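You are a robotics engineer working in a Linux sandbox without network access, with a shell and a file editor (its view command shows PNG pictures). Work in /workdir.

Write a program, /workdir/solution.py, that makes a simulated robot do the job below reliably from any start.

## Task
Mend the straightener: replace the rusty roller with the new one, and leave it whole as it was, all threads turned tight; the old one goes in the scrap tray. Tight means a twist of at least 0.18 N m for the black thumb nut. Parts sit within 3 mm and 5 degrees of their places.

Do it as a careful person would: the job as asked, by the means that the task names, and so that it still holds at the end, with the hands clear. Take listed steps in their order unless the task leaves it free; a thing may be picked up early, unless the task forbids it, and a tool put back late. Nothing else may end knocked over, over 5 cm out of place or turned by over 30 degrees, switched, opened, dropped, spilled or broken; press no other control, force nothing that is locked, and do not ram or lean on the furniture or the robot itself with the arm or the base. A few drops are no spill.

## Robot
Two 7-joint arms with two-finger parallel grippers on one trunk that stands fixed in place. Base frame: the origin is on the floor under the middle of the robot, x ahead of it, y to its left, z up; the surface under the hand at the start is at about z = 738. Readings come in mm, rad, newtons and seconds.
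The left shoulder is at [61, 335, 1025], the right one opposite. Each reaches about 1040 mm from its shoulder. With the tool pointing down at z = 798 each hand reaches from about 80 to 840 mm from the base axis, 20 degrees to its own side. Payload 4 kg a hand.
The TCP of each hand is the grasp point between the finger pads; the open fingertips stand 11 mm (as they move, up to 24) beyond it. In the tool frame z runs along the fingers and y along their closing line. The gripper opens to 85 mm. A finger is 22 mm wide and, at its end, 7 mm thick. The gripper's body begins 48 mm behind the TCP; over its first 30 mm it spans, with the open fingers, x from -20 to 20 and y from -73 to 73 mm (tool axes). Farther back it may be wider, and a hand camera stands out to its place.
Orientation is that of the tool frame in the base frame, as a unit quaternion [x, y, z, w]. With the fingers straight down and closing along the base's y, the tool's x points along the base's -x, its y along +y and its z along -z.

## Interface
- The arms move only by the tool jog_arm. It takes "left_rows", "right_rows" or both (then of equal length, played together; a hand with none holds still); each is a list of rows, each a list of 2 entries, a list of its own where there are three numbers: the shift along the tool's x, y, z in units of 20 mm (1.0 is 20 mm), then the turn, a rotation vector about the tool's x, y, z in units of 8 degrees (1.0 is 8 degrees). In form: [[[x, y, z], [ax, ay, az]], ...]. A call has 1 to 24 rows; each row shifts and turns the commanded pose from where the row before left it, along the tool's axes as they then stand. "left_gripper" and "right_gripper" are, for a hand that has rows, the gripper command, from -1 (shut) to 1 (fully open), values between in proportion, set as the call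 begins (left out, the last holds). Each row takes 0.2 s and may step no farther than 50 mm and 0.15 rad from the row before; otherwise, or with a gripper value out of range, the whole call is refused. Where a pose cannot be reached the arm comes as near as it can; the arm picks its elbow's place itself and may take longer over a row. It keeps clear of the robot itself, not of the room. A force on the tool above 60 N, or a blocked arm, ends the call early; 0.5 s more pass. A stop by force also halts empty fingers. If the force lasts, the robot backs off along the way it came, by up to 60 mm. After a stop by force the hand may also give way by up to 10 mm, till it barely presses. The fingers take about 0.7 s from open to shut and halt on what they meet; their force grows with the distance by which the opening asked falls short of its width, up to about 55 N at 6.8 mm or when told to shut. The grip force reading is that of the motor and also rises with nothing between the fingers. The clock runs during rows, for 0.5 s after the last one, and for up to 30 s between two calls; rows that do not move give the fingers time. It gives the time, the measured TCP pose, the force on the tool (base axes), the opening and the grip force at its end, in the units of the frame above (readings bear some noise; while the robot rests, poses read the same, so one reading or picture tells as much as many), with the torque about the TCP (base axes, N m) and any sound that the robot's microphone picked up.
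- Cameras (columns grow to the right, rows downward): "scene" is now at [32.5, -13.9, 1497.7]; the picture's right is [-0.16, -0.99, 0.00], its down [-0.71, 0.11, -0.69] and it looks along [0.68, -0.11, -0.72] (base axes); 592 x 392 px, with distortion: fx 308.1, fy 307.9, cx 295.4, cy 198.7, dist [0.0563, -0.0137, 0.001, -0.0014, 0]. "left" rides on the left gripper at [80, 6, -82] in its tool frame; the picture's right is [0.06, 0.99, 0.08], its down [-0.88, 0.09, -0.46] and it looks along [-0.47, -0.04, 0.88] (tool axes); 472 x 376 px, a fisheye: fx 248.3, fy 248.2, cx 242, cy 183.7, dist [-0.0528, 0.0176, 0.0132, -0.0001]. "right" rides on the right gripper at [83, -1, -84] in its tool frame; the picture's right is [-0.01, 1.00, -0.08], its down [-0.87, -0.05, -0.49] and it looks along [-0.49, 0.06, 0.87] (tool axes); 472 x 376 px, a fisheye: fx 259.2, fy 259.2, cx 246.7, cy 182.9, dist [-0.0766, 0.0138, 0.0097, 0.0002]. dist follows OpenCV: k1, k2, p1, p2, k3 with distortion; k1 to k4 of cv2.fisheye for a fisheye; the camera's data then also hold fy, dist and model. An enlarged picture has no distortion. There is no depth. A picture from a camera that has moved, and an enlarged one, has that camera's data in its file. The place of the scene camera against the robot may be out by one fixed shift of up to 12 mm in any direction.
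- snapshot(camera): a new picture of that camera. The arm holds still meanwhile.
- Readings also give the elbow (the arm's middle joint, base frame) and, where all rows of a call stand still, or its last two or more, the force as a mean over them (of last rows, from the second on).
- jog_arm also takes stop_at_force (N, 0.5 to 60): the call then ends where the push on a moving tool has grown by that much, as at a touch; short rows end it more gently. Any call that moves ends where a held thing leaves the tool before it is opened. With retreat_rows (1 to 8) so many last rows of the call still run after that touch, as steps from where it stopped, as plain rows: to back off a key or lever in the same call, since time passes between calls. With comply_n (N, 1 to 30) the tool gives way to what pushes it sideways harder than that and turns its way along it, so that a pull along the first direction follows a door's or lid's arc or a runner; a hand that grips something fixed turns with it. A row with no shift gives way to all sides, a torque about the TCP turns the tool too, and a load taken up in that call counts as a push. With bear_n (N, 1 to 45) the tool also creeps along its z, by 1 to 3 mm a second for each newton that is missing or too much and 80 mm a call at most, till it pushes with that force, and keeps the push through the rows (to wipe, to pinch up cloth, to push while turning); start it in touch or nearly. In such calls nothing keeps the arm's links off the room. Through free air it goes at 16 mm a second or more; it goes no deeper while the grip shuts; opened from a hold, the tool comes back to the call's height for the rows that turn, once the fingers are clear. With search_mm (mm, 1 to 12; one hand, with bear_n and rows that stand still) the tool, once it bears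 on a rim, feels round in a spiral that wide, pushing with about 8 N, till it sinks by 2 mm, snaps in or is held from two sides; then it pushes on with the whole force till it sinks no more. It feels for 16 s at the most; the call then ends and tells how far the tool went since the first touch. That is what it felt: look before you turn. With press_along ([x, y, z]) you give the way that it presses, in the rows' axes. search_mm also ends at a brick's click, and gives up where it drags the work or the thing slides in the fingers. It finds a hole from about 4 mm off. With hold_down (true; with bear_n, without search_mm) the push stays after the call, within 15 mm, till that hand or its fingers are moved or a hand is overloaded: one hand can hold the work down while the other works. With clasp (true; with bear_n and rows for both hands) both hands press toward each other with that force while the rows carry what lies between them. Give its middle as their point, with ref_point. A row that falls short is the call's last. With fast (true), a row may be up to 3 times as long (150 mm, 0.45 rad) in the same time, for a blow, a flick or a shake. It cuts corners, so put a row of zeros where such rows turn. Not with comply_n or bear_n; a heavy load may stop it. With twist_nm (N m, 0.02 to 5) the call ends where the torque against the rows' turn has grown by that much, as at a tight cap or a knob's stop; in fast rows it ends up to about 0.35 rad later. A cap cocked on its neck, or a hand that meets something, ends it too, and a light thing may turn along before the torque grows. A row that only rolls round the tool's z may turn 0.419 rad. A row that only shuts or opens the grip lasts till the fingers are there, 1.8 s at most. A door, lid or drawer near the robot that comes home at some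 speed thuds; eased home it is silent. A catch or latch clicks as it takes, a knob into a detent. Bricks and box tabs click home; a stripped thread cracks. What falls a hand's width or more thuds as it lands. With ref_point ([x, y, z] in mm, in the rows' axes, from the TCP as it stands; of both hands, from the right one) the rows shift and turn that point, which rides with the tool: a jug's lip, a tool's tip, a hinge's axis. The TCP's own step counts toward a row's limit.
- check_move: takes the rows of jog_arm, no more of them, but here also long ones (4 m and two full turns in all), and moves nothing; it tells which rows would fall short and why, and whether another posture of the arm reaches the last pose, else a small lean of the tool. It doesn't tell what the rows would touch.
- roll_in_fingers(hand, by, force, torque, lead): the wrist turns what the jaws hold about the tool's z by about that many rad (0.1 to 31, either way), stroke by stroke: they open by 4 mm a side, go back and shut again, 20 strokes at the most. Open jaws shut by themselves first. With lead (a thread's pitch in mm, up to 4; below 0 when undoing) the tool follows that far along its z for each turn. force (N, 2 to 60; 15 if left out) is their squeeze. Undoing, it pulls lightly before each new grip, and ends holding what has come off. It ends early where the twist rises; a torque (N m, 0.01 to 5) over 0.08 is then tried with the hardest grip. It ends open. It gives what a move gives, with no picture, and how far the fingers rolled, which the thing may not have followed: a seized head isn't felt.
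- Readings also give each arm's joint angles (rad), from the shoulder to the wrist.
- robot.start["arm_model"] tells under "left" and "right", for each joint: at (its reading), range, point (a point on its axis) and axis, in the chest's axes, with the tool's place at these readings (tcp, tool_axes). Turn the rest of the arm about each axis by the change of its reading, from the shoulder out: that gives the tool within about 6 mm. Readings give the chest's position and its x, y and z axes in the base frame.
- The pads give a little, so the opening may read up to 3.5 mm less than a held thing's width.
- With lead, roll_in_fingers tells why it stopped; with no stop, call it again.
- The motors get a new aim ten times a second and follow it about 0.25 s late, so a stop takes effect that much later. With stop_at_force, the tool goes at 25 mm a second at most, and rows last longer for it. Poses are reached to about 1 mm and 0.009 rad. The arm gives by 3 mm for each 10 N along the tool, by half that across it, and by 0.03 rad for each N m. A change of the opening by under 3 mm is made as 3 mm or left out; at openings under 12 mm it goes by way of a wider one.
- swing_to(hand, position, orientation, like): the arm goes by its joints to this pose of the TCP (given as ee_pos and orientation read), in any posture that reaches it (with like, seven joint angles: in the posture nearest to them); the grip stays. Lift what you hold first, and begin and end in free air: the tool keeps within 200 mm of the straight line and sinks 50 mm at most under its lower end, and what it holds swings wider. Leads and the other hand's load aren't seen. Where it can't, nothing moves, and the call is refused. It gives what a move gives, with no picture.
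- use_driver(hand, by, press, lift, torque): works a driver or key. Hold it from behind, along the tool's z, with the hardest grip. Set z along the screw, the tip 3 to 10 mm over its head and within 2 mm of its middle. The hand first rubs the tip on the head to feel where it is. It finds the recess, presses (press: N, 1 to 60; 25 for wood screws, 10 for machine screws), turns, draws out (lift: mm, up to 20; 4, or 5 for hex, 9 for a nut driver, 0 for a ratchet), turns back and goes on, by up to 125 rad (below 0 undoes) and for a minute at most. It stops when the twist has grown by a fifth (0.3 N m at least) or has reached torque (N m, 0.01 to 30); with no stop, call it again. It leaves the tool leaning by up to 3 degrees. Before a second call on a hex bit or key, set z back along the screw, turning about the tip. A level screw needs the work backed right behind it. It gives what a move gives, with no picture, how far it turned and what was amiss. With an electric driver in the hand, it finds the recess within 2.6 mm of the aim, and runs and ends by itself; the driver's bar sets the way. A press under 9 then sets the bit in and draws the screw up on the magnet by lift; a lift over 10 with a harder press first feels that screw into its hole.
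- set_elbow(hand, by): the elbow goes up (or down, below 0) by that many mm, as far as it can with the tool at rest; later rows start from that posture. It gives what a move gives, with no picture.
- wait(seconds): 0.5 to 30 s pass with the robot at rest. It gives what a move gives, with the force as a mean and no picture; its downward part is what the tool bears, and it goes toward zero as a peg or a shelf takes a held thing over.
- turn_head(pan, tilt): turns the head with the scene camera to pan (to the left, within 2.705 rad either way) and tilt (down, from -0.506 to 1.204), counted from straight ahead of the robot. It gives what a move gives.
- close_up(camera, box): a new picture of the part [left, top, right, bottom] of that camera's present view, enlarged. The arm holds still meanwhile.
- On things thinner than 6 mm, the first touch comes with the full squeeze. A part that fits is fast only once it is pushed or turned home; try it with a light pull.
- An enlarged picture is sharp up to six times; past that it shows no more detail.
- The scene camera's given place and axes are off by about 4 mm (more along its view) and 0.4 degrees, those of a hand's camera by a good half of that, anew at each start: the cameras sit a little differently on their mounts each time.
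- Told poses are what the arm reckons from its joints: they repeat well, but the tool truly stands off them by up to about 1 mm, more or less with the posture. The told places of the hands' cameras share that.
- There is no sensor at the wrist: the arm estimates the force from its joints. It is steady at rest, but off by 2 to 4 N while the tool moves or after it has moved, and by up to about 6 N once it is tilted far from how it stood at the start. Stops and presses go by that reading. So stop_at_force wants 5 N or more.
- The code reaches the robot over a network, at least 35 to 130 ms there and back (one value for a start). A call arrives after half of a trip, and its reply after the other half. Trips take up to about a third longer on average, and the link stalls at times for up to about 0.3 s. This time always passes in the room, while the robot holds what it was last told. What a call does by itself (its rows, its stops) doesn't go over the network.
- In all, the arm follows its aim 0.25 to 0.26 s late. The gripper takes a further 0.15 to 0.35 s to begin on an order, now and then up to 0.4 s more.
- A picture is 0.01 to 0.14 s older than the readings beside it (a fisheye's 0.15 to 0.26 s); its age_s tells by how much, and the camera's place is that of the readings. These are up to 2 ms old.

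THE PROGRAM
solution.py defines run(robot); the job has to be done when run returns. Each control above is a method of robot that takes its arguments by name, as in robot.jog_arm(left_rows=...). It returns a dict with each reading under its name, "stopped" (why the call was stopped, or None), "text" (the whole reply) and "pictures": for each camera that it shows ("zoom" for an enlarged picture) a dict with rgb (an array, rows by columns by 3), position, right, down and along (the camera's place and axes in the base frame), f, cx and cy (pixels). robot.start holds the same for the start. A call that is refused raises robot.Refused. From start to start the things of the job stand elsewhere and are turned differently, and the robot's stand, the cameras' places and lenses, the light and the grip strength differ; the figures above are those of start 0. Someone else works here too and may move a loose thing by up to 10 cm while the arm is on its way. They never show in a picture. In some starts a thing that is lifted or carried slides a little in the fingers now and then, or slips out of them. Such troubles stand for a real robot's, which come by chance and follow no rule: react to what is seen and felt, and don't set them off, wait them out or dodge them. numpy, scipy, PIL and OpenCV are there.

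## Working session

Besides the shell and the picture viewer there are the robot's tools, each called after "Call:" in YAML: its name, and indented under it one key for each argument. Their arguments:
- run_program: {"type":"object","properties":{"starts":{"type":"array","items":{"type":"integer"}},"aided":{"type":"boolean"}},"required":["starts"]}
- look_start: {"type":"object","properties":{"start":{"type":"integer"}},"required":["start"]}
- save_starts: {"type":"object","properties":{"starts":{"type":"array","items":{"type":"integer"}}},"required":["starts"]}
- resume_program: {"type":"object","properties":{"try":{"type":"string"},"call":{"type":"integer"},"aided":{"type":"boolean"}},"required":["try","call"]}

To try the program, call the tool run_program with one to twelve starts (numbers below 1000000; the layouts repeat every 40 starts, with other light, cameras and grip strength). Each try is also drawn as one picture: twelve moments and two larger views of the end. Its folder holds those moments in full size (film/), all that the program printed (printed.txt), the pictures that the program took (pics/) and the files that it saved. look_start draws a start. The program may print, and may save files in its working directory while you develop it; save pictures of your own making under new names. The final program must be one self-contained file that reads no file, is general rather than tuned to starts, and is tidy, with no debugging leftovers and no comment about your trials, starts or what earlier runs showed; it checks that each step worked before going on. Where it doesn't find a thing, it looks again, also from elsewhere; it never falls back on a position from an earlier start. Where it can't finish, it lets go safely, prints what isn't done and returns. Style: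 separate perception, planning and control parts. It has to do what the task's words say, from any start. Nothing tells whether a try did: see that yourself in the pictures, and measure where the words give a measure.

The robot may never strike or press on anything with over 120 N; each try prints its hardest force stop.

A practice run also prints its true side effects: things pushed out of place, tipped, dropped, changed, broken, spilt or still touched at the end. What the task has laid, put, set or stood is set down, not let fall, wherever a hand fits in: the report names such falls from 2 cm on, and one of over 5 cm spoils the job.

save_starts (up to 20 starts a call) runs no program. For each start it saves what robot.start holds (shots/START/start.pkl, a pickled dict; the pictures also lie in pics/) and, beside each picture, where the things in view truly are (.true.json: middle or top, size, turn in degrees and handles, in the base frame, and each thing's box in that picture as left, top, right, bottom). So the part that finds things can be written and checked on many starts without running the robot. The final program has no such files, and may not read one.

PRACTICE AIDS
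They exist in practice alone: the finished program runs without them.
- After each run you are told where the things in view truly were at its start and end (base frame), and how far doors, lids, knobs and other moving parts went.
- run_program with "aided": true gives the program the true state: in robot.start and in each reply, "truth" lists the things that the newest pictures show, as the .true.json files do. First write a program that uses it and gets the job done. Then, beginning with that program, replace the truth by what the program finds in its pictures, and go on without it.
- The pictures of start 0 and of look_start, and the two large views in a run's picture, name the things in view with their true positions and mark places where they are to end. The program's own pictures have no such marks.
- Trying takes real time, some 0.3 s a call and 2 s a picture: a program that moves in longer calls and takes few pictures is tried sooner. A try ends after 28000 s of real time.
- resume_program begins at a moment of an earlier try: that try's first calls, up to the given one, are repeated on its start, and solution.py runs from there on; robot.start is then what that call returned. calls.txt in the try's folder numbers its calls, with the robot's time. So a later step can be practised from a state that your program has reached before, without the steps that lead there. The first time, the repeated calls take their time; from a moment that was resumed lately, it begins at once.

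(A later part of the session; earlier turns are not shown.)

```bash
cd /workdir; ls; ls runs | tail -20; cat dev/build.sh; diff -r src_v6 src | head -400
```

```text
dev
pics
runs
shots
solution.py
src
src_v1
src_v2
src_v3
src_v4
src_v5
src_v6
start0
030_start1012
030_start1013
030_start1014
030_start1015
030_start1016
030_start1017
030_start1018
030_start1019
030_start1020
030_start1021
030_start1022
030_start1023
031_start0
031_start11
031_start12
031_start18
031_start19
031_start24
031_start4
031_start9
#!/bin/bash
# dev/build.sh [extra files]  -> solution.py
cd /workdir && cat src/*.py "$@" > solution.py && python -c "import ast;ast.parse(open('solution.py').read())" && wc -l solution.py
diff -r src_v6/c_plan.py src/c_plan.py
12c12
< JAW_GAP = 4.5
---
> JAW_GAP, HEADROOM = 4.5, 30.0
176d175
<     ends = [None] if spot.yaw is None else [spot.yaw, spot.yaw + 180]
178c177,178
<     for lean, heading, end in itertools.product(sorted(range(LEAN_BACK, LEAN_FORTH + 1, 5), key=abs), tilts, ends):
---
>     for lean, heading in itertools.product(sorted(range(LEAN_BACK, LEAN_FORTH + 1, 5), key=abs), tilts):
>         end = None if spot.yaw is None else heading + spot.yaw - place.yaw
188c188
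<         headings = [(place.yaw + first, spot.yaw + last) for first in (0, 180) for last in (0, 180)]
---
>         headings = [(place.yaw + twist, spot.yaw + twist) for twist in (0, 180)]
198a199,210
> def plan_turn_over(side, site):
>     """A stance that takes a lying plate, and two that hold it there on end, from either face; or None."""
>     foot, length = site.place.foot, site.shape.length
>     grips = [[Stance(site.place.yaw + twist, LEAN_BACK, length / 5)] for twist in (0, 180)]
>     lying = plan_carry(side, [site], grips, foot[2] + length + HEADROOM)
>     for turn in (0, -15, 15, -30, 30) if lying else ():
>         on_end = [Stance(azimuth(side, foot) + turn + half, LEAN_BACK + 90) for half in (90, -90)]
>         if all(reaches(side, foot + z * UP, each) for each in on_end for z in (0.7 * length, length + HEADROOM)):
>             return lying[0], *on_end
>     return None
> 
> 
241a254
>     overturned: bool = False
244c257,263
<         self.place, self.lost = Place(near, self.seat.yaw), True
---
>         self.place, self.lost = Place(near, (self.place or self.seat).yaw), True
> 
>     def find_at(self, place):
>         """Note where the part was found. A plate whose holes now point the other way has rolled over."""
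>         if place.yaw is not None and abs(nearest_turn(place.yaw - self.place.yaw, 0)) > 90:
>             self.overturned = not self.overturned
>         self.place, self.lost = place, False
356c375,376
<         return [Place(spot, part.seat.yaw) for spot in spots]
---
>         yaws = [None] if part.shape.bore else [self.yaw, self.yaw + 180]
>         return [Place(spot, yaw) for spot in spots for yaw in yaws]
diff -r src_v6/d_robot.py src/d_robot.py
161c161
<     twist: float = 0.0
---
>     twist: float
242a243,248
>     def hold_at(self, part, place):
>         """The hold on a part that is in the fingers at this place."""
>         arm = self.arm
>         twist = None if place.yaw is None else place.yaw - arm.heading
>         return Hold(part, (place.foot - arm.pinch) @ arm.axes, place.axis @ arm.stance.axes, twist)
> 
250,251c256
<         twist = None if shape.bore else nearest_turn(places[0].yaw - arm.heading, 0, 180)
<         return replace(self.hold, offset=(places[0].foot - arm.pinch) @ arm.axes, twist=twist)
---
>         return self.hold_at(self.hold.part, places[0])
276c281
<         self.hold = Hold(part, (place.foot - arm.pinch) @ arm.axes, place.axis @ arm.stance.axes)
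---
>         self.hold = self.hold_at(part, place)
297,298c302,304
<         part, self.hold = self.hold.part, None
<         part.place = place
---
>         if place and place.yaw is not None:
>             place = replace(place, yaw=self.arm.heading + self.hold.twist)
>         self.hold.part.place, self.hold = place, None
312a319,345
> 
>     def swing_round(self, pinch, stance):
>         """Go straight up to the height of a pose, and there turn to it by way of an upright hand."""
>         arm = self.arm
>         arm.move(at_height(arm.aim, pinch[2]), pace=10)
>         for each in (Stance(arm.stance.heading), Stance(stance.heading), stance):
>             arm.move(pinch, each, roll_pace=10)
> 
>     def turn_over(self, plate, lying, first, second):
>         """Turn a plate over where it lies: stand it on one end, grip it from its other face, and lay it down."""
>         arm, shape, place = self.arm, plate.shape, plate.place
>         grip = (lying.pinch_for(shape, place) - place.middle(shape)) @ lying.axes
>         release, regrip = (place.foot + shape.length / 2 * UP + stance.axes @ grip for stance in (first, second))
>         high = place.foot[2] + shape.length + HEADROOM
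>         self.take(plate, place, lying, measure=False)
>         self.swing_round(at_height(release, high), first)
>         if arm.feel_to(release[2] + 6, force=2 * TOUCH, pace=5) or not arm.feel_to(release[2] - 10):
>             raise Trouble(f"the {plate.name} does not stand on its end")
>         arm.move(at_height(arm.aim, arm.pinch[2]))
>         arm.loosen_jaws()
>         plate.overturned, self.hold.twist = False, self.hold.twist + 180
>         self.swing_round(at_height(regrip, high), second)
>         arm.feel_to(regrip[2], force=2 * TOUCH, pace=5)
>         self.close_on(plate)
>         self.swing_round(at_height(regrip, high), lying.on_the_way)
>         if not self.set_down(place, lying):
>             raise Trouble(f"the {plate.name} does not lie down")
diff -r src_v6/e_job.py src/e_job.py
161,162c161
<                 part.place, part.lost = finds[0][1], False
<                 return
---
>                 return part.find_at(finds[0][1])
237c236,240
<             return self.bench.is_on_table(place) and self.level_stances(hand, part, [place, *goals], leans)
---
>             if not self.bench.is_on_table(place):
>                 return None
>             if part.overturned:
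>                 return plan_turn_over(hand.side, self.bench.site(part, place))
>             return self.level_stances(hand, part, [place, *goals], leans)
244c247,252
<             if stances := stances_from(part.place):
---
>             stances = stances_from(part.place)
>             if not stances:
>                 self.stand_aside(part, stances_from)
>             elif part.overturned:
>                 hand.turn_over(part, *stances)
>             else:
246d253
<             self.stand_aside(part, stances_from)
```

View /workdir/pics/ends.png

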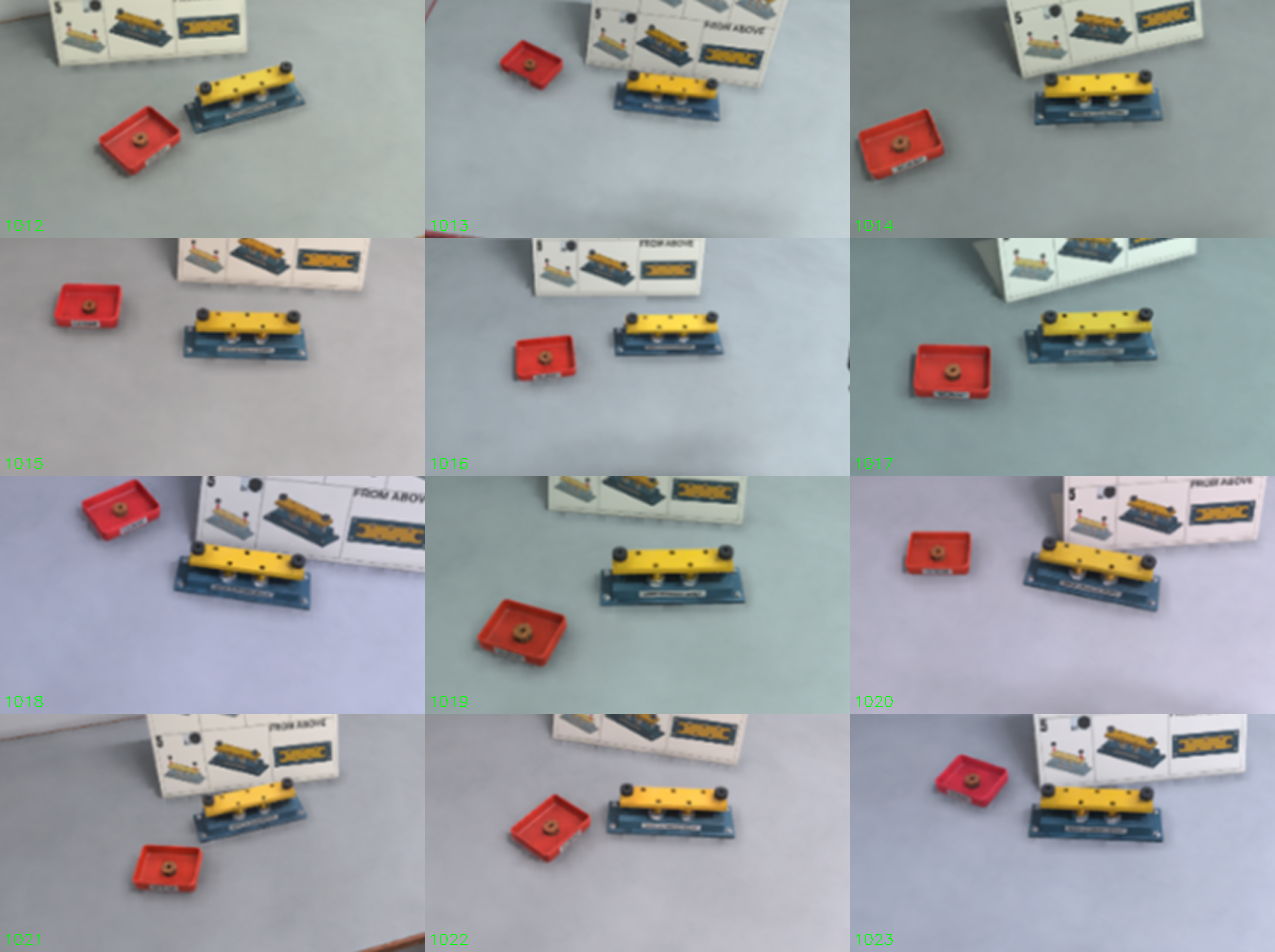

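```bash
cd /workdir; cp dev/solution_run030.py solution.py; cat src/a_head.py src/c_plan.py
```

```text
"""Mend the wire straightener: swap its rusty roller for the new one.

The straightener is taken apart (thumb nuts, top plate, one spacer), the rusty
roller goes in the scrap tray, and all is put back in the leaflet's order.
Lengths are in mm and angles in degrees; points are in the base frame unless
said otherwise.
"""
import copy
import itertools
from collections.abc import Callable
from contextlib import suppress
from dataclasses import astuple, dataclass, field, replace

import cv2
import numpy as np
from scipy.optimize import least_squares, minimize
from scipy.spatial.transform import Rotation

UP = np.array([0.0, 0.0, 1.0])


class Trouble(Exception):
    """A step could not be done."""


def about_z(angle):
    return Rotation.from_euler("z", angle, degrees=True).as_matrix()


def about_y(angle):
    return Rotation.from_euler("y", angle, degrees=True).as_matrix()


def unit(vector):
    return vector / np.linalg.norm(vector)


def bearing(vector):
    return np.degrees(np.arctan2(vector[1], vector[0]))


def angle_between(a, b):
    return np.degrees(np.arccos(np.clip(unit(a) @ unit(b), -1, 1)))


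def nearest_turn(angle, to, period=360.0):
    """The angle, moved by whole periods to lie nearest to another."""
    return to + (angle - to + period / 2) % period - period / 2


def best_first(options):
    """Tuples that begin with their merit, in its order."""
    return sorted(options, key=lambda option: -option[0])


def at_height(point, z):
    return np.array([point[0], point[1], z], float)


def flat_distance(a, b):
    return float(np.hypot(a[0] - b[0], a[1] - b[1]))


# =============================================================================
# The straightener's proportions. Its true size is measured, as one scale.
# Its own axes: x along the plate, y toward the row of three rollers, z up.
# =============================================================================

SEATS = np.array([[-56, 14.5, 0], [56, 14.5, 0], [0, 14.5, 0], [-28, -14.5, 0], [28, -14.5, 0]])
STUDS = np.array([[-86.0, 0, 0], [86.0, 0, 0]])
BOLTS = np.array([[x, y, 10.0] for x in (-110, 110) for y in (-28, 28)])
PIN_HOLE = 4.55
ROLLER_FOOT, SPACER_FOOT, PLATE_FOOT, PLATE_TOP = 32.0, 47.0, 58.5, 69.5
PIN_TOP, STUD_TOP = 65.0, 78.0
THREAD_PITCH = 1.0
BASE_TIERS = ((240.0, 76.0, 12.0), (200.0, 64.0, 31.0))
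TRAY_LENGTH, TRAY_WIDTH, TRAY_RIM, TRAY_FLOOR = 130.0, 100.0, 29.0, 4.0
ROUGH_TABLE = 740.0


@dataclass(frozen=True)
class Shape:
    """A part's size. A ring has a bore and may stand on a narrower neck; the plate has a length instead."""
    width: float
    height: float
    bore: float = 0.0
    neck_width: float = 0.0
    neck_height: float = 0.0
    length: float = 0.0

    def scaled(self, scale):
        return Shape(*(scale * size for size in astuple(self)))

    @property
    def radii(self):
        return self.bore / 2, self.width / 2

    @property
    def is_plain_ring(self):
        return self.bore > 0 and self.neck_width == 0

    @property
    def tiers(self):
        """A ring's cylinders as (radius, bottom, top), with the heights counted from its middle."""
        bottom, step, top = np.array([0, self.neck_height, self.height]) - self.height / 2
        return [tier for tier in ((self.neck_width / 2, bottom, step), (self.width / 2, step, top)) if tier[0]]

    def span(self, axis, across):
        """The room that the part takes along a line across it when its own axis points this way."""
        angle = np.radians(angle_between(axis, across))
        return self.width * np.sin(angle) + (self.height + self.neck_height) * abs(np.cos(angle))

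    def sag(self, axis):
        """How far the lowest point lies under the foot when the part's own axis points this way."""
        sine = np.hypot(*axis[:2])
        return max(radius * sine - (z + self.height / 2) * axis[2] for radius, *ends in self.tiers for z in ends)


NUT = Shape(24.6, 18.0, bore=6.9, neck_width=13.5, neck_height=5.8)
SPACER = Shape(18.0, 10.4, bore=9.0)
ROLLER = Shape(30.0, 15.0, bore=9.0)
PLATE = Shape(44.0, 11.0, length=196.0)


@dataclass(frozen=True)
class Place:
    """The middle of a thing's underside, the way its long side points unless it is round, and its own upward axis."""
    foot: np.ndarray
    yaw: float = None
    axis: np.ndarray = field(default_factory=UP.copy)

    @property
    def tilt(self):
        return angle_between(self.axis, UP)

    def middle(self, shape):
        return self.foot + shape.height / 2 * self.axis


# =============================================================================
# Planning
# A hand's place is that of its pinch: the point on the tool's axis, a little
# short of the fingertips, at which it holds the low parts of this job.
# =============================================================================

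SIDES = {"left": 1, "right": -1}
PINCH, FINGERTIP, WRIST = 18.0, 24.0, -309.5
UPPER_ARM, FOREARM, REACH, ROLL_RANGE = 421.0, 314.0, 724.0, 125.0
LEANS = (0, 3, 6, 9, 12, 16, 20, 25, 30)
LEAN_BACK, LEAN_FORTH = -35, 60
JAW_GAP, HEADROOM = 4.5, 30.0
SEARCH_SPREAD = 170.0
CAMERA = np.array([82.0, 0.0, -83.0 - PINCH])
FREE_SIGHT = np.array([-0.22, 0.0, 0.975])


@dataclass(frozen=True)
class Stance:
    """Where a hand's camera side points, how far its fingers lean that way, and how far that way they grip a part."""
    heading: float
    lean: float = 0.0
    shift: float = 0.0

    @property
    def axes(self):
        return about_z(self.heading) @ np.diag([1.0, -1.0, -1.0]) @ about_y(self.lean)

    @property
    def tip_depth(self):
        """How far the lowest corner of the fingers lies under the pinch."""
        lean = np.radians(self.lean)
        return (FINGERTIP - PINCH) * np.cos(lean) + 11 * abs(np.sin(lean))

    @property
    def on_the_way(self):
        """This stance, eased if it leans too far to travel in."""
        return replace(self, lean=min(self.lean, 40.0) if self.lean > -10 else 0.0)

    def pinch_for(self, shape, place):
        """The pinch that takes a part which lies here."""
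        foot = place.foot + self.shift * about_z(self.heading)[:, 0]
        if place.tilt == 0:
            return foot + (self.tip_depth + max(2.0, shape.height - 12)) * UP
        waist = foot + (shape.height + shape.neck_height) / 2 * place.axis
        return at_height(waist, max(waist[2], foot[2] - shape.sag(place.axis) + self.tip_depth + 2))

    def opening_for(self, shape, place):
        return shape.span(place.axis, self.axes[:, 1]) + 2 * JAW_GAP


@dataclass(frozen=True)
class Block:
    """An upright obstacle: a rectangle, widened all round by a radius, that reaches up to its top."""
    top: np.ndarray
    radius: float = 0.0
    yaw: float = 0.0
    length: float = 0.0
    width: float = 0.0

    def gap(self, points):
        local = (points - self.top) @ about_z(self.yaw)
        aside = np.linalg.norm((abs(local[:, :2]) - (self.length / 2, self.width / 2)).clip(0), axis=1)
        return np.min(aside[local[:, 2] < 1] - self.radius, initial=np.inf)


@dataclass(frozen=True)
class Site:
    """Where a hand takes or leaves a part, and what stands near.

    The doubt is how much farther off the place may prove to be; the turn is the hand's favoured one from ahead.
    """
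    shape: Shape
    place: Place
    blocks: list
    doubt: float = 0.0
    turn: float = 0.0


def least_gap(blocks, points):
    return min((block.gap(points) for block in blocks), default=np.inf)


def tray_walls(tray):
    rim, yaw = tray.foot, tray.yaw
    along, across = about_z(yaw).T[:2]
    return ([Block(rim + side * along * (TRAY_LENGTH / 2 - 5), 3, yaw, width=TRAY_WIDTH) for side in (-1, 1)]
            + [Block(rim + side * across * (TRAY_WIDTH / 2 - 5), 3, yaw, length=TRAY_LENGTH) for side in (-1, 1)])


def hand_outline(opening):
    """The lower edges of pads, finger links, knuckles, body and camera, in tool axes from the pinch."""
    steps = ((11, 0, 0), (11, 7, 0), (7.5, 13, 7), (11, 7, 25), (7.5, 13, 25), (15, 28, 42), (20, 45, 68))
    points = [(x, side * (opening / 2 + out), FINGERTIP - PINCH - up)
              for half, out, up in steps for x in np.linspace(-half, half, 5) for side in (-1, 1)]
    return np.vstack([points, outline(-95 * UP, 40), outline(CAMERA + 18 * UP, 25)])


def shoulder(side):
    return np.array([60.0, 330.0 * SIDES[side], 1025.0])


def parking_place(side):
    return np.array([275.0, 360.0 * SIDES[side], 1045.0])


def azimuth(side, point):
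    return bearing(point - shoulder(side))


def reaches(side, pinch, stance, spare=0.0):
    """Whether an arm gets to this pose with its elbow up, well within its joints' ranges and clear of the other."""
    _, closing, fingers = stance.axes.T
    wrist = pinch + (WRIST - PINCH) * fingers
    if any(flat_distance(point * (1, -1, 1), parking_place(side)) < 160 for point in (pinch, wrist)):
        return False
    wrist = wrist - shoulder(side)
    span, hinge = np.linalg.norm(wrist), np.cross(UP, wrist)
    if not (280 < span <= REACH - spare and np.linalg.norm(hinge) > 170
            and abs(stance.heading - azimuth(side, pinch)) <= ROLL_RANGE):
        return False
    droop = np.arccos((span**2 + FOREARM**2 - UPPER_ARM**2) / (2 * span * FOREARM))
    forearm = Rotation.from_rotvec(droop * unit(hinge)).apply(wrist)
    bend = np.cross(forearm, fingers)
    return (15 < angle_between(forearm, fingers) < 112 and angle_between(bend, hinge) < 90
            and angle_between(bend, -closing) < 150)


def best_stance(side, site, wish, travel_z):
    """The stance with most room for the fingers, as (merit, stance), or None. The wish may leave the heading open."""
    ahead = azimuth(side, site.place.foot)
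    options = []
    for heading in ahead + np.arange(-120, 121, 5) if wish.heading is None else [nearest_turn(wish.heading, ahead)]:
        stance = replace(wish, heading=heading)
        pinch = stance.pinch_for(site.shape, site.place)
        if reaches(side, pinch, stance) and all(reaches(side, at_height(pinch, travel_z), each, site.doubt)
                                                for each in {stance, stance.on_the_way}):
            hand = hand_outline(stance.opening_for(site.shape, site.place))
            gap = least_gap(site.blocks, pinch + hand @ stance.axes.T)
            if gap > 1.5:
                awkwardness = abs(heading - ahead - site.turn) / 150 + abs(stance.lean) / 4 + abs(stance.shift) / 2
                options.append((min(gap, 10) - awkwardness, stance))
    return max(options, key=lambda option: option[0], default=None)


def plan_carry(side, sites, grips, travel_z):
    """A stance for each site, or None: the best of the first few grips that work. A grip is a wish for each site."""
    plans = []
    for grip in grips:
        options = (best_stance(side, site, wish, travel_z) for site, wish in zip(sites, grip))
        options = list(itertools.takewhile(bool, options))
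        if len(options) == len(sites):
            merits, stances = zip(*options)
            plans.append((sum(merits), stances))
        if len(plans) == 3:
            break
    return best_first(plans)[0][1] if plans else None


def level_grips(shape, places, leans):
    """The grips that keep a part upright from place to place, and a plate turned as the places say."""
    twists = (None,) if shape.bore else (0, 180)
    shifts = (0, 3, -3) if shape.is_plain_ring else (0,)
    return [[Stance(None if twist is None else place.yaw - twist, lean, shift) for place in places]
            for lean, twist, shift in itertools.product(leans, twists, shifts)]


def righting_grips(place, spot, share):
    """The grips that bring a part to a spot and take away this share of its tilt, or of as much as a hand can."""
    if place.yaw is None and place.tilt in (0, 180):
        tilts = {None: place.tilt}
    else:
        ahead = bearing(place.axis) if place.yaw is None else place.yaw
        tilt = np.degrees(np.arctan2(place.axis @ about_z(ahead)[:, 0], place.axis[2]))
        tilts = {ahead: tilt, ahead + 180: -tilt}
    grips = []
    for lean, heading in itertools.product(sorted(range(LEAN_BACK, LEAN_FORTH + 1, 5), key=abs), tilts):
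        end = None if spot.yaw is None else heading + spot.yaw - place.yaw
        turn = share * np.clip(tilts[heading], LEAN_BACK - LEAN_FORTH, LEAN_FORTH - LEAN_BACK)
        if LEAN_BACK <= lean + turn <= LEAN_FORTH:
            grips.append([Stance(heading, lean), Stance(end, lean + turn)])
    return grips


def clearing_grips(shape, place, spot):
    """The grips, off centre and askew too, that bring a part to a spot as it lies. A tilted ring then points aside."""
    if not shape.bore:
        headings = [(place.yaw + twist, spot.yaw + twist) for twist in (0, 180)]
    elif place.tilt in (0, 180):
        headings = [(None, None)]
    else:
        headings = [(bearing(place.axis) + skew, aside + skew)
                    for skew in (0, 180, 90, -90, 30, -30, 60, -60, 120, -120, 150, -150) for aside in (90, -90)]
    shift = 5 + shape.length / 5
    return [[Stance(heading, lean, side * shift) for heading in pair]
            for pair, lean, side in itertools.product(headings, (0, 15, -15), (0, 1, -1))]


def plan_turn_over(side, site):
    """A stance that takes a lying plate, and two that hold it there on end, from either face; or None."""
    foot, length = site.place.foot, site.shape.length
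    grips = [[Stance(site.place.yaw + twist, LEAN_BACK, length / 5)] for twist in (0, 180)]
    lying = plan_carry(side, [site], grips, foot[2] + length + HEADROOM)
    for turn in (0, -15, 15, -30, 30) if lying else ():
        on_end = [Stance(azimuth(side, foot) + turn + half, LEAN_BACK + 90) for half in (90, -90)]
        if all(reaches(side, foot + z * UP, each) for each in on_end for z in (0.7 * length, length + HEADROOM)):
            return lying[0], *on_end
    return None


def plan_drag(side, site, travel_z):
    """Where and how shut fingers can bear on a part, and the way that draws it clear of its neighbours, or None."""
    middle = site.place.middle(site.shape)
    top = Site(Shape(0, 0), Place(middle + site.shape.span(site.place.axis, UP) / 2 * UP), site.blocks)
    stances = plan_carry(side, [top], [[Stance(None, lean)] for lean in LEANS], travel_z)
    way = max(30 * spokes(24), key=lambda way: sum(least_gap(site.blocks, middle + [t * way]) for t in (0.5, 1.5)))
    return stances and (top.place.foot, stances[0], way)


def plan_spin(side, pinch):
    """The two ends, anticlockwise one first, of a long turn of the hand about a vertical line through the pinch."""
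    ahead = azimuth(side, pinch)
    for lean in LEANS:
        for half in (110, 75, 60, 45) if lean > 9 else (110, 75, 60):
            ends = Stance(ahead + half, lean), Stance(ahead - half, lean)
            if all(reaches(side, pinch, end) for end in ends):
                return ends
    raise Trouble("the straightener is out of reach")


def plan_look(side, target, distance, travel_z, turn=0.0, shifts=(0,)):
    """Poses, side by side, from which the hand's camera sees a point past the fingers. Empty if out of reach."""
    for lean in (0, 10, 20, 30, 40):
        stance = Stance(azimuth(side, target) + turn, lean)
        sight = stance.axes @ FREE_SIGHT
        pinch = target - stance.axes @ CAMERA - distance * sight
        pinch = pinch + sight * max(travel_z - pinch[2], target[2] + distance - 120 - pinch[2], 0) / sight[2]
        poses = [(pinch + shift * stance.axes[:, 1], stance) for shift in shifts]
        if all(reaches(side, *pose) for pose in poses):
            return poses
    return []


@dataclass(eq=False)
class Part:
    """A part with its seat and, while it is off it, the place where it was last known. A lost one has left that."""
    name: str
    shape: Shape
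    seat: Place
    post_top: float
    has_colour: Callable
    place: Place = None
    lost: bool = False
    overturned: bool = False

    def lose(self, near):
        self.place, self.lost = Place(near, (self.place or self.seat).yaw), True

    def find_at(self, place):
        """Note where the part was found. A plate whose holes now point the other way has rolled over."""
        if place.yaw is not None and abs(nearest_turn(place.yaw - self.place.yaw, 0)) > 90:
            self.overturned = not self.overturned
        self.place, self.lost = place, False

    def block(self, place):
        top = place.foot + self.shape.height * UP
        if self.shape.bore:
            return Block(top, self.shape.width / 2)
        return Block(top, 0, place.yaw, self.shape.length, self.shape.width)


class Bench:
    """What is known of the work place: the straightener, its parts, the tray and the free table."""

    def __init__(self, holes, scene):
        top, self.yaw, self.scale = match_pattern(SEATS, holes)
        self.centre = top - PLATE_TOP * self.scale * UP
        self.table_z = self.centre[2]
        self.travel_z = self.height(PLATE_TOP + NUT.height) + 30
        self.table = BareTable(scene, self.centre)
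        self.pins = [at_height(hole, self.table_z) for hole in holes]
        self.studs = [self.point(self.scale * stud) for stud in STUDS]
        self.tray = self.tray_doubt = None
        self.parts, self.clutter = [], []
        self.plate = self.add_part("top plate", PLATE, is_yellow, self.centre, PLATE_FOOT, STUD_TOP)
        self.nuts = [self.add_part(f"{order} thumb nut", NUT, is_grey, stud, PLATE_TOP, STUD_TOP)
                     for order, stud in zip(("first", "second"), self.studs)]
        self.new = self.add_part("new roller", ROLLER, is_grey, self.pins[0], ROLLER_FOOT, PIN_TOP)
        self.rusty = self.spacer = None

    def height(self, nominal):
        return self.table_z + self.scale * nominal

    def above(self, point, nominal):
        return at_height(point, self.height(nominal))

    def point(self, local):
        return self.centre + about_z(self.yaw) @ local

    def add_part(self, name, shape, has_colour, post, foot, post_top):
        seat = Place(self.above(post, foot), None if shape.bore else self.yaw)
        self.parts.append(Part(name, shape.scaled(self.scale), seat, self.height(post_top), has_colour))
        return self.parts[-1]

    def note_rust(self, pin):
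        self.spacer = self.add_part("spacer", SPACER, is_brassy, pin, SPACER_FOOT, PIN_TOP)
        self.rusty = self.add_part("rusty roller", ROLLER, is_brown, pin, ROLLER_FOOT, PIN_TOP)
        self.new.seat = self.rusty.seat

    def blocks(self, but):
        """All that stands on the table, but for one part."""
        k = self.scale
        blocks = [Block(self.above(self.centre, top), 0, self.yaw, k * length, k * width)
                  for length, width, top in BASE_TIERS]
        for posts, tiers in ((self.pins, ((SPACER_FOOT, 15), (PLATE_FOOT, 9), (PIN_TOP, 4))),
                             (self.studs, ((PLATE_FOOT, 8), (STUD_TOP, 3)))):
            blocks += [Block(self.above(post, top), k * radius) for post in posts for top, radius in tiers]
        blocks += [part.block(part.place or part.seat) for part in self.parts if part is not but]
        if self.tray:
            blocks += tray_walls(self.tray)
        return blocks + self.clutter

    def site(self, part, place, turn=0.0):
        """The site for taking or leaving a part; what stands on its own pin is not in the way."""
        blocks = [block for block in self.blocks(part) if block.length or flat_distance(block.top, place.foot) > 3]
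        return Site(part.shape, place, blocks, self.tray_doubt if self.is_in_tray(place) else 0.0, turn)

    def tray_floor(self):
        return Place(at_height(self.tray.foot, self.table_z + TRAY_FLOOR))

    def is_in_tray(self, place):
        x, y, z = (place.foot - self.tray.foot) @ about_z(self.tray.yaw)
        return abs(x) < TRAY_LENGTH / 2 - 10 and abs(y) < TRAY_WIDTH / 2 - 10 and z < 0

    def is_on_table(self, place):
        return place.tilt == 0 and abs(place.foot[2] - self.table_z) < 0.5

    def can_lie_at(self, part, place):
        """Whether a part at this place is outside all known things, with the table or one of them close under it."""
        shape, blocks = part.shape, self.blocks(part)
        lowest = place.foot - shape.sag(place.axis) * UP
        if shape.bore and least_gap(blocks, place.middle(shape)[None]) <= 0:
            return False
        if lowest[2] < self.table_z + 1:
            return lowest[2] > self.table_z - 8
        return least_gap(blocks, lowest[None] - 12 * UP) < shape.width + shape.length / 2

    def grounded(self, view, point, but):
        """A point seen in one view, moved along its line of sight to the table unless something stands under it."""
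        if least_gap(self.blocks(but), at_height(point, self.table_z)[None]) < 15:
            return point
        return view.along_sight(point, self.table_z + 10)

    def is_known_ring(self, view, point, but):
        """Whether the line of sight to a point meets a known round thing other than a part and its pin."""
        feet = [(part.place or part.seat).foot for part in self.parts if part.shape.bore and part is not but]
        feet += [self.point(self.scale * bolt) for bolt in BOLTS]
        if self.plate.place:
            feet += [self.above(post, SPACER_FOOT) for post in self.pins + self.studs]
        return any(flat_distance(view.along_sight(point, foot[2] + 5), foot) < 8
                   for foot in feet if flat_distance(foot, but.seat.foot) > 3)

    def free_places(self, part, near, sides):
        """Some free places on the table that these hands reach, in front of a point of the straightener."""
        front = about_z(nearest_turn(self.yaw + 90, 180, 180))[:, 0]
        wanted = at_height(near, self.table_z) + (125 if part is self.plate else 215) * front
        spine = np.linspace(-0.5, 0.5, 9)[:, None] * part.shape.length * about_z(self.yaw)[:, 0]
        blocks, half, spots = self.blocks(part), part.shape.width / 2, []
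        for x, y in sorted(itertools.product(range(-300, 301, 15), repeat=2), key=np.linalg.norm):
            spot = wanted + (x, y, 0)
            if (len(spots) < 6 and all(flat_distance(spot, other) > 70 for other in spots)
                    and self.table.room(spot + spine) > half + 30 and least_gap(blocks, spot + spine) > half + 45
                    and all(reaches(side, spot + 200 * UP, Stance(0)) for side in sides)):
                spots.append(spot)
        yaws = [None] if part.shape.bore else [self.yaw, self.yaw + 180]
        return [Place(spot, yaw) for spot in spots for yaw in yaws]

    def search_points(self):
        """Points from which looks of SEARCH_SPREAD cover the table round the straightener."""
        shifts = [(0, -170), (-200, -150), (0, 170), (-200, 150), (100, 0)]
        shifts += [(x, side * y) for y in (400, 650) for side in (-1, 1) for x in (0, -200)]
        return [self.centre + (x, y, 0) for x, y in shifts]
```

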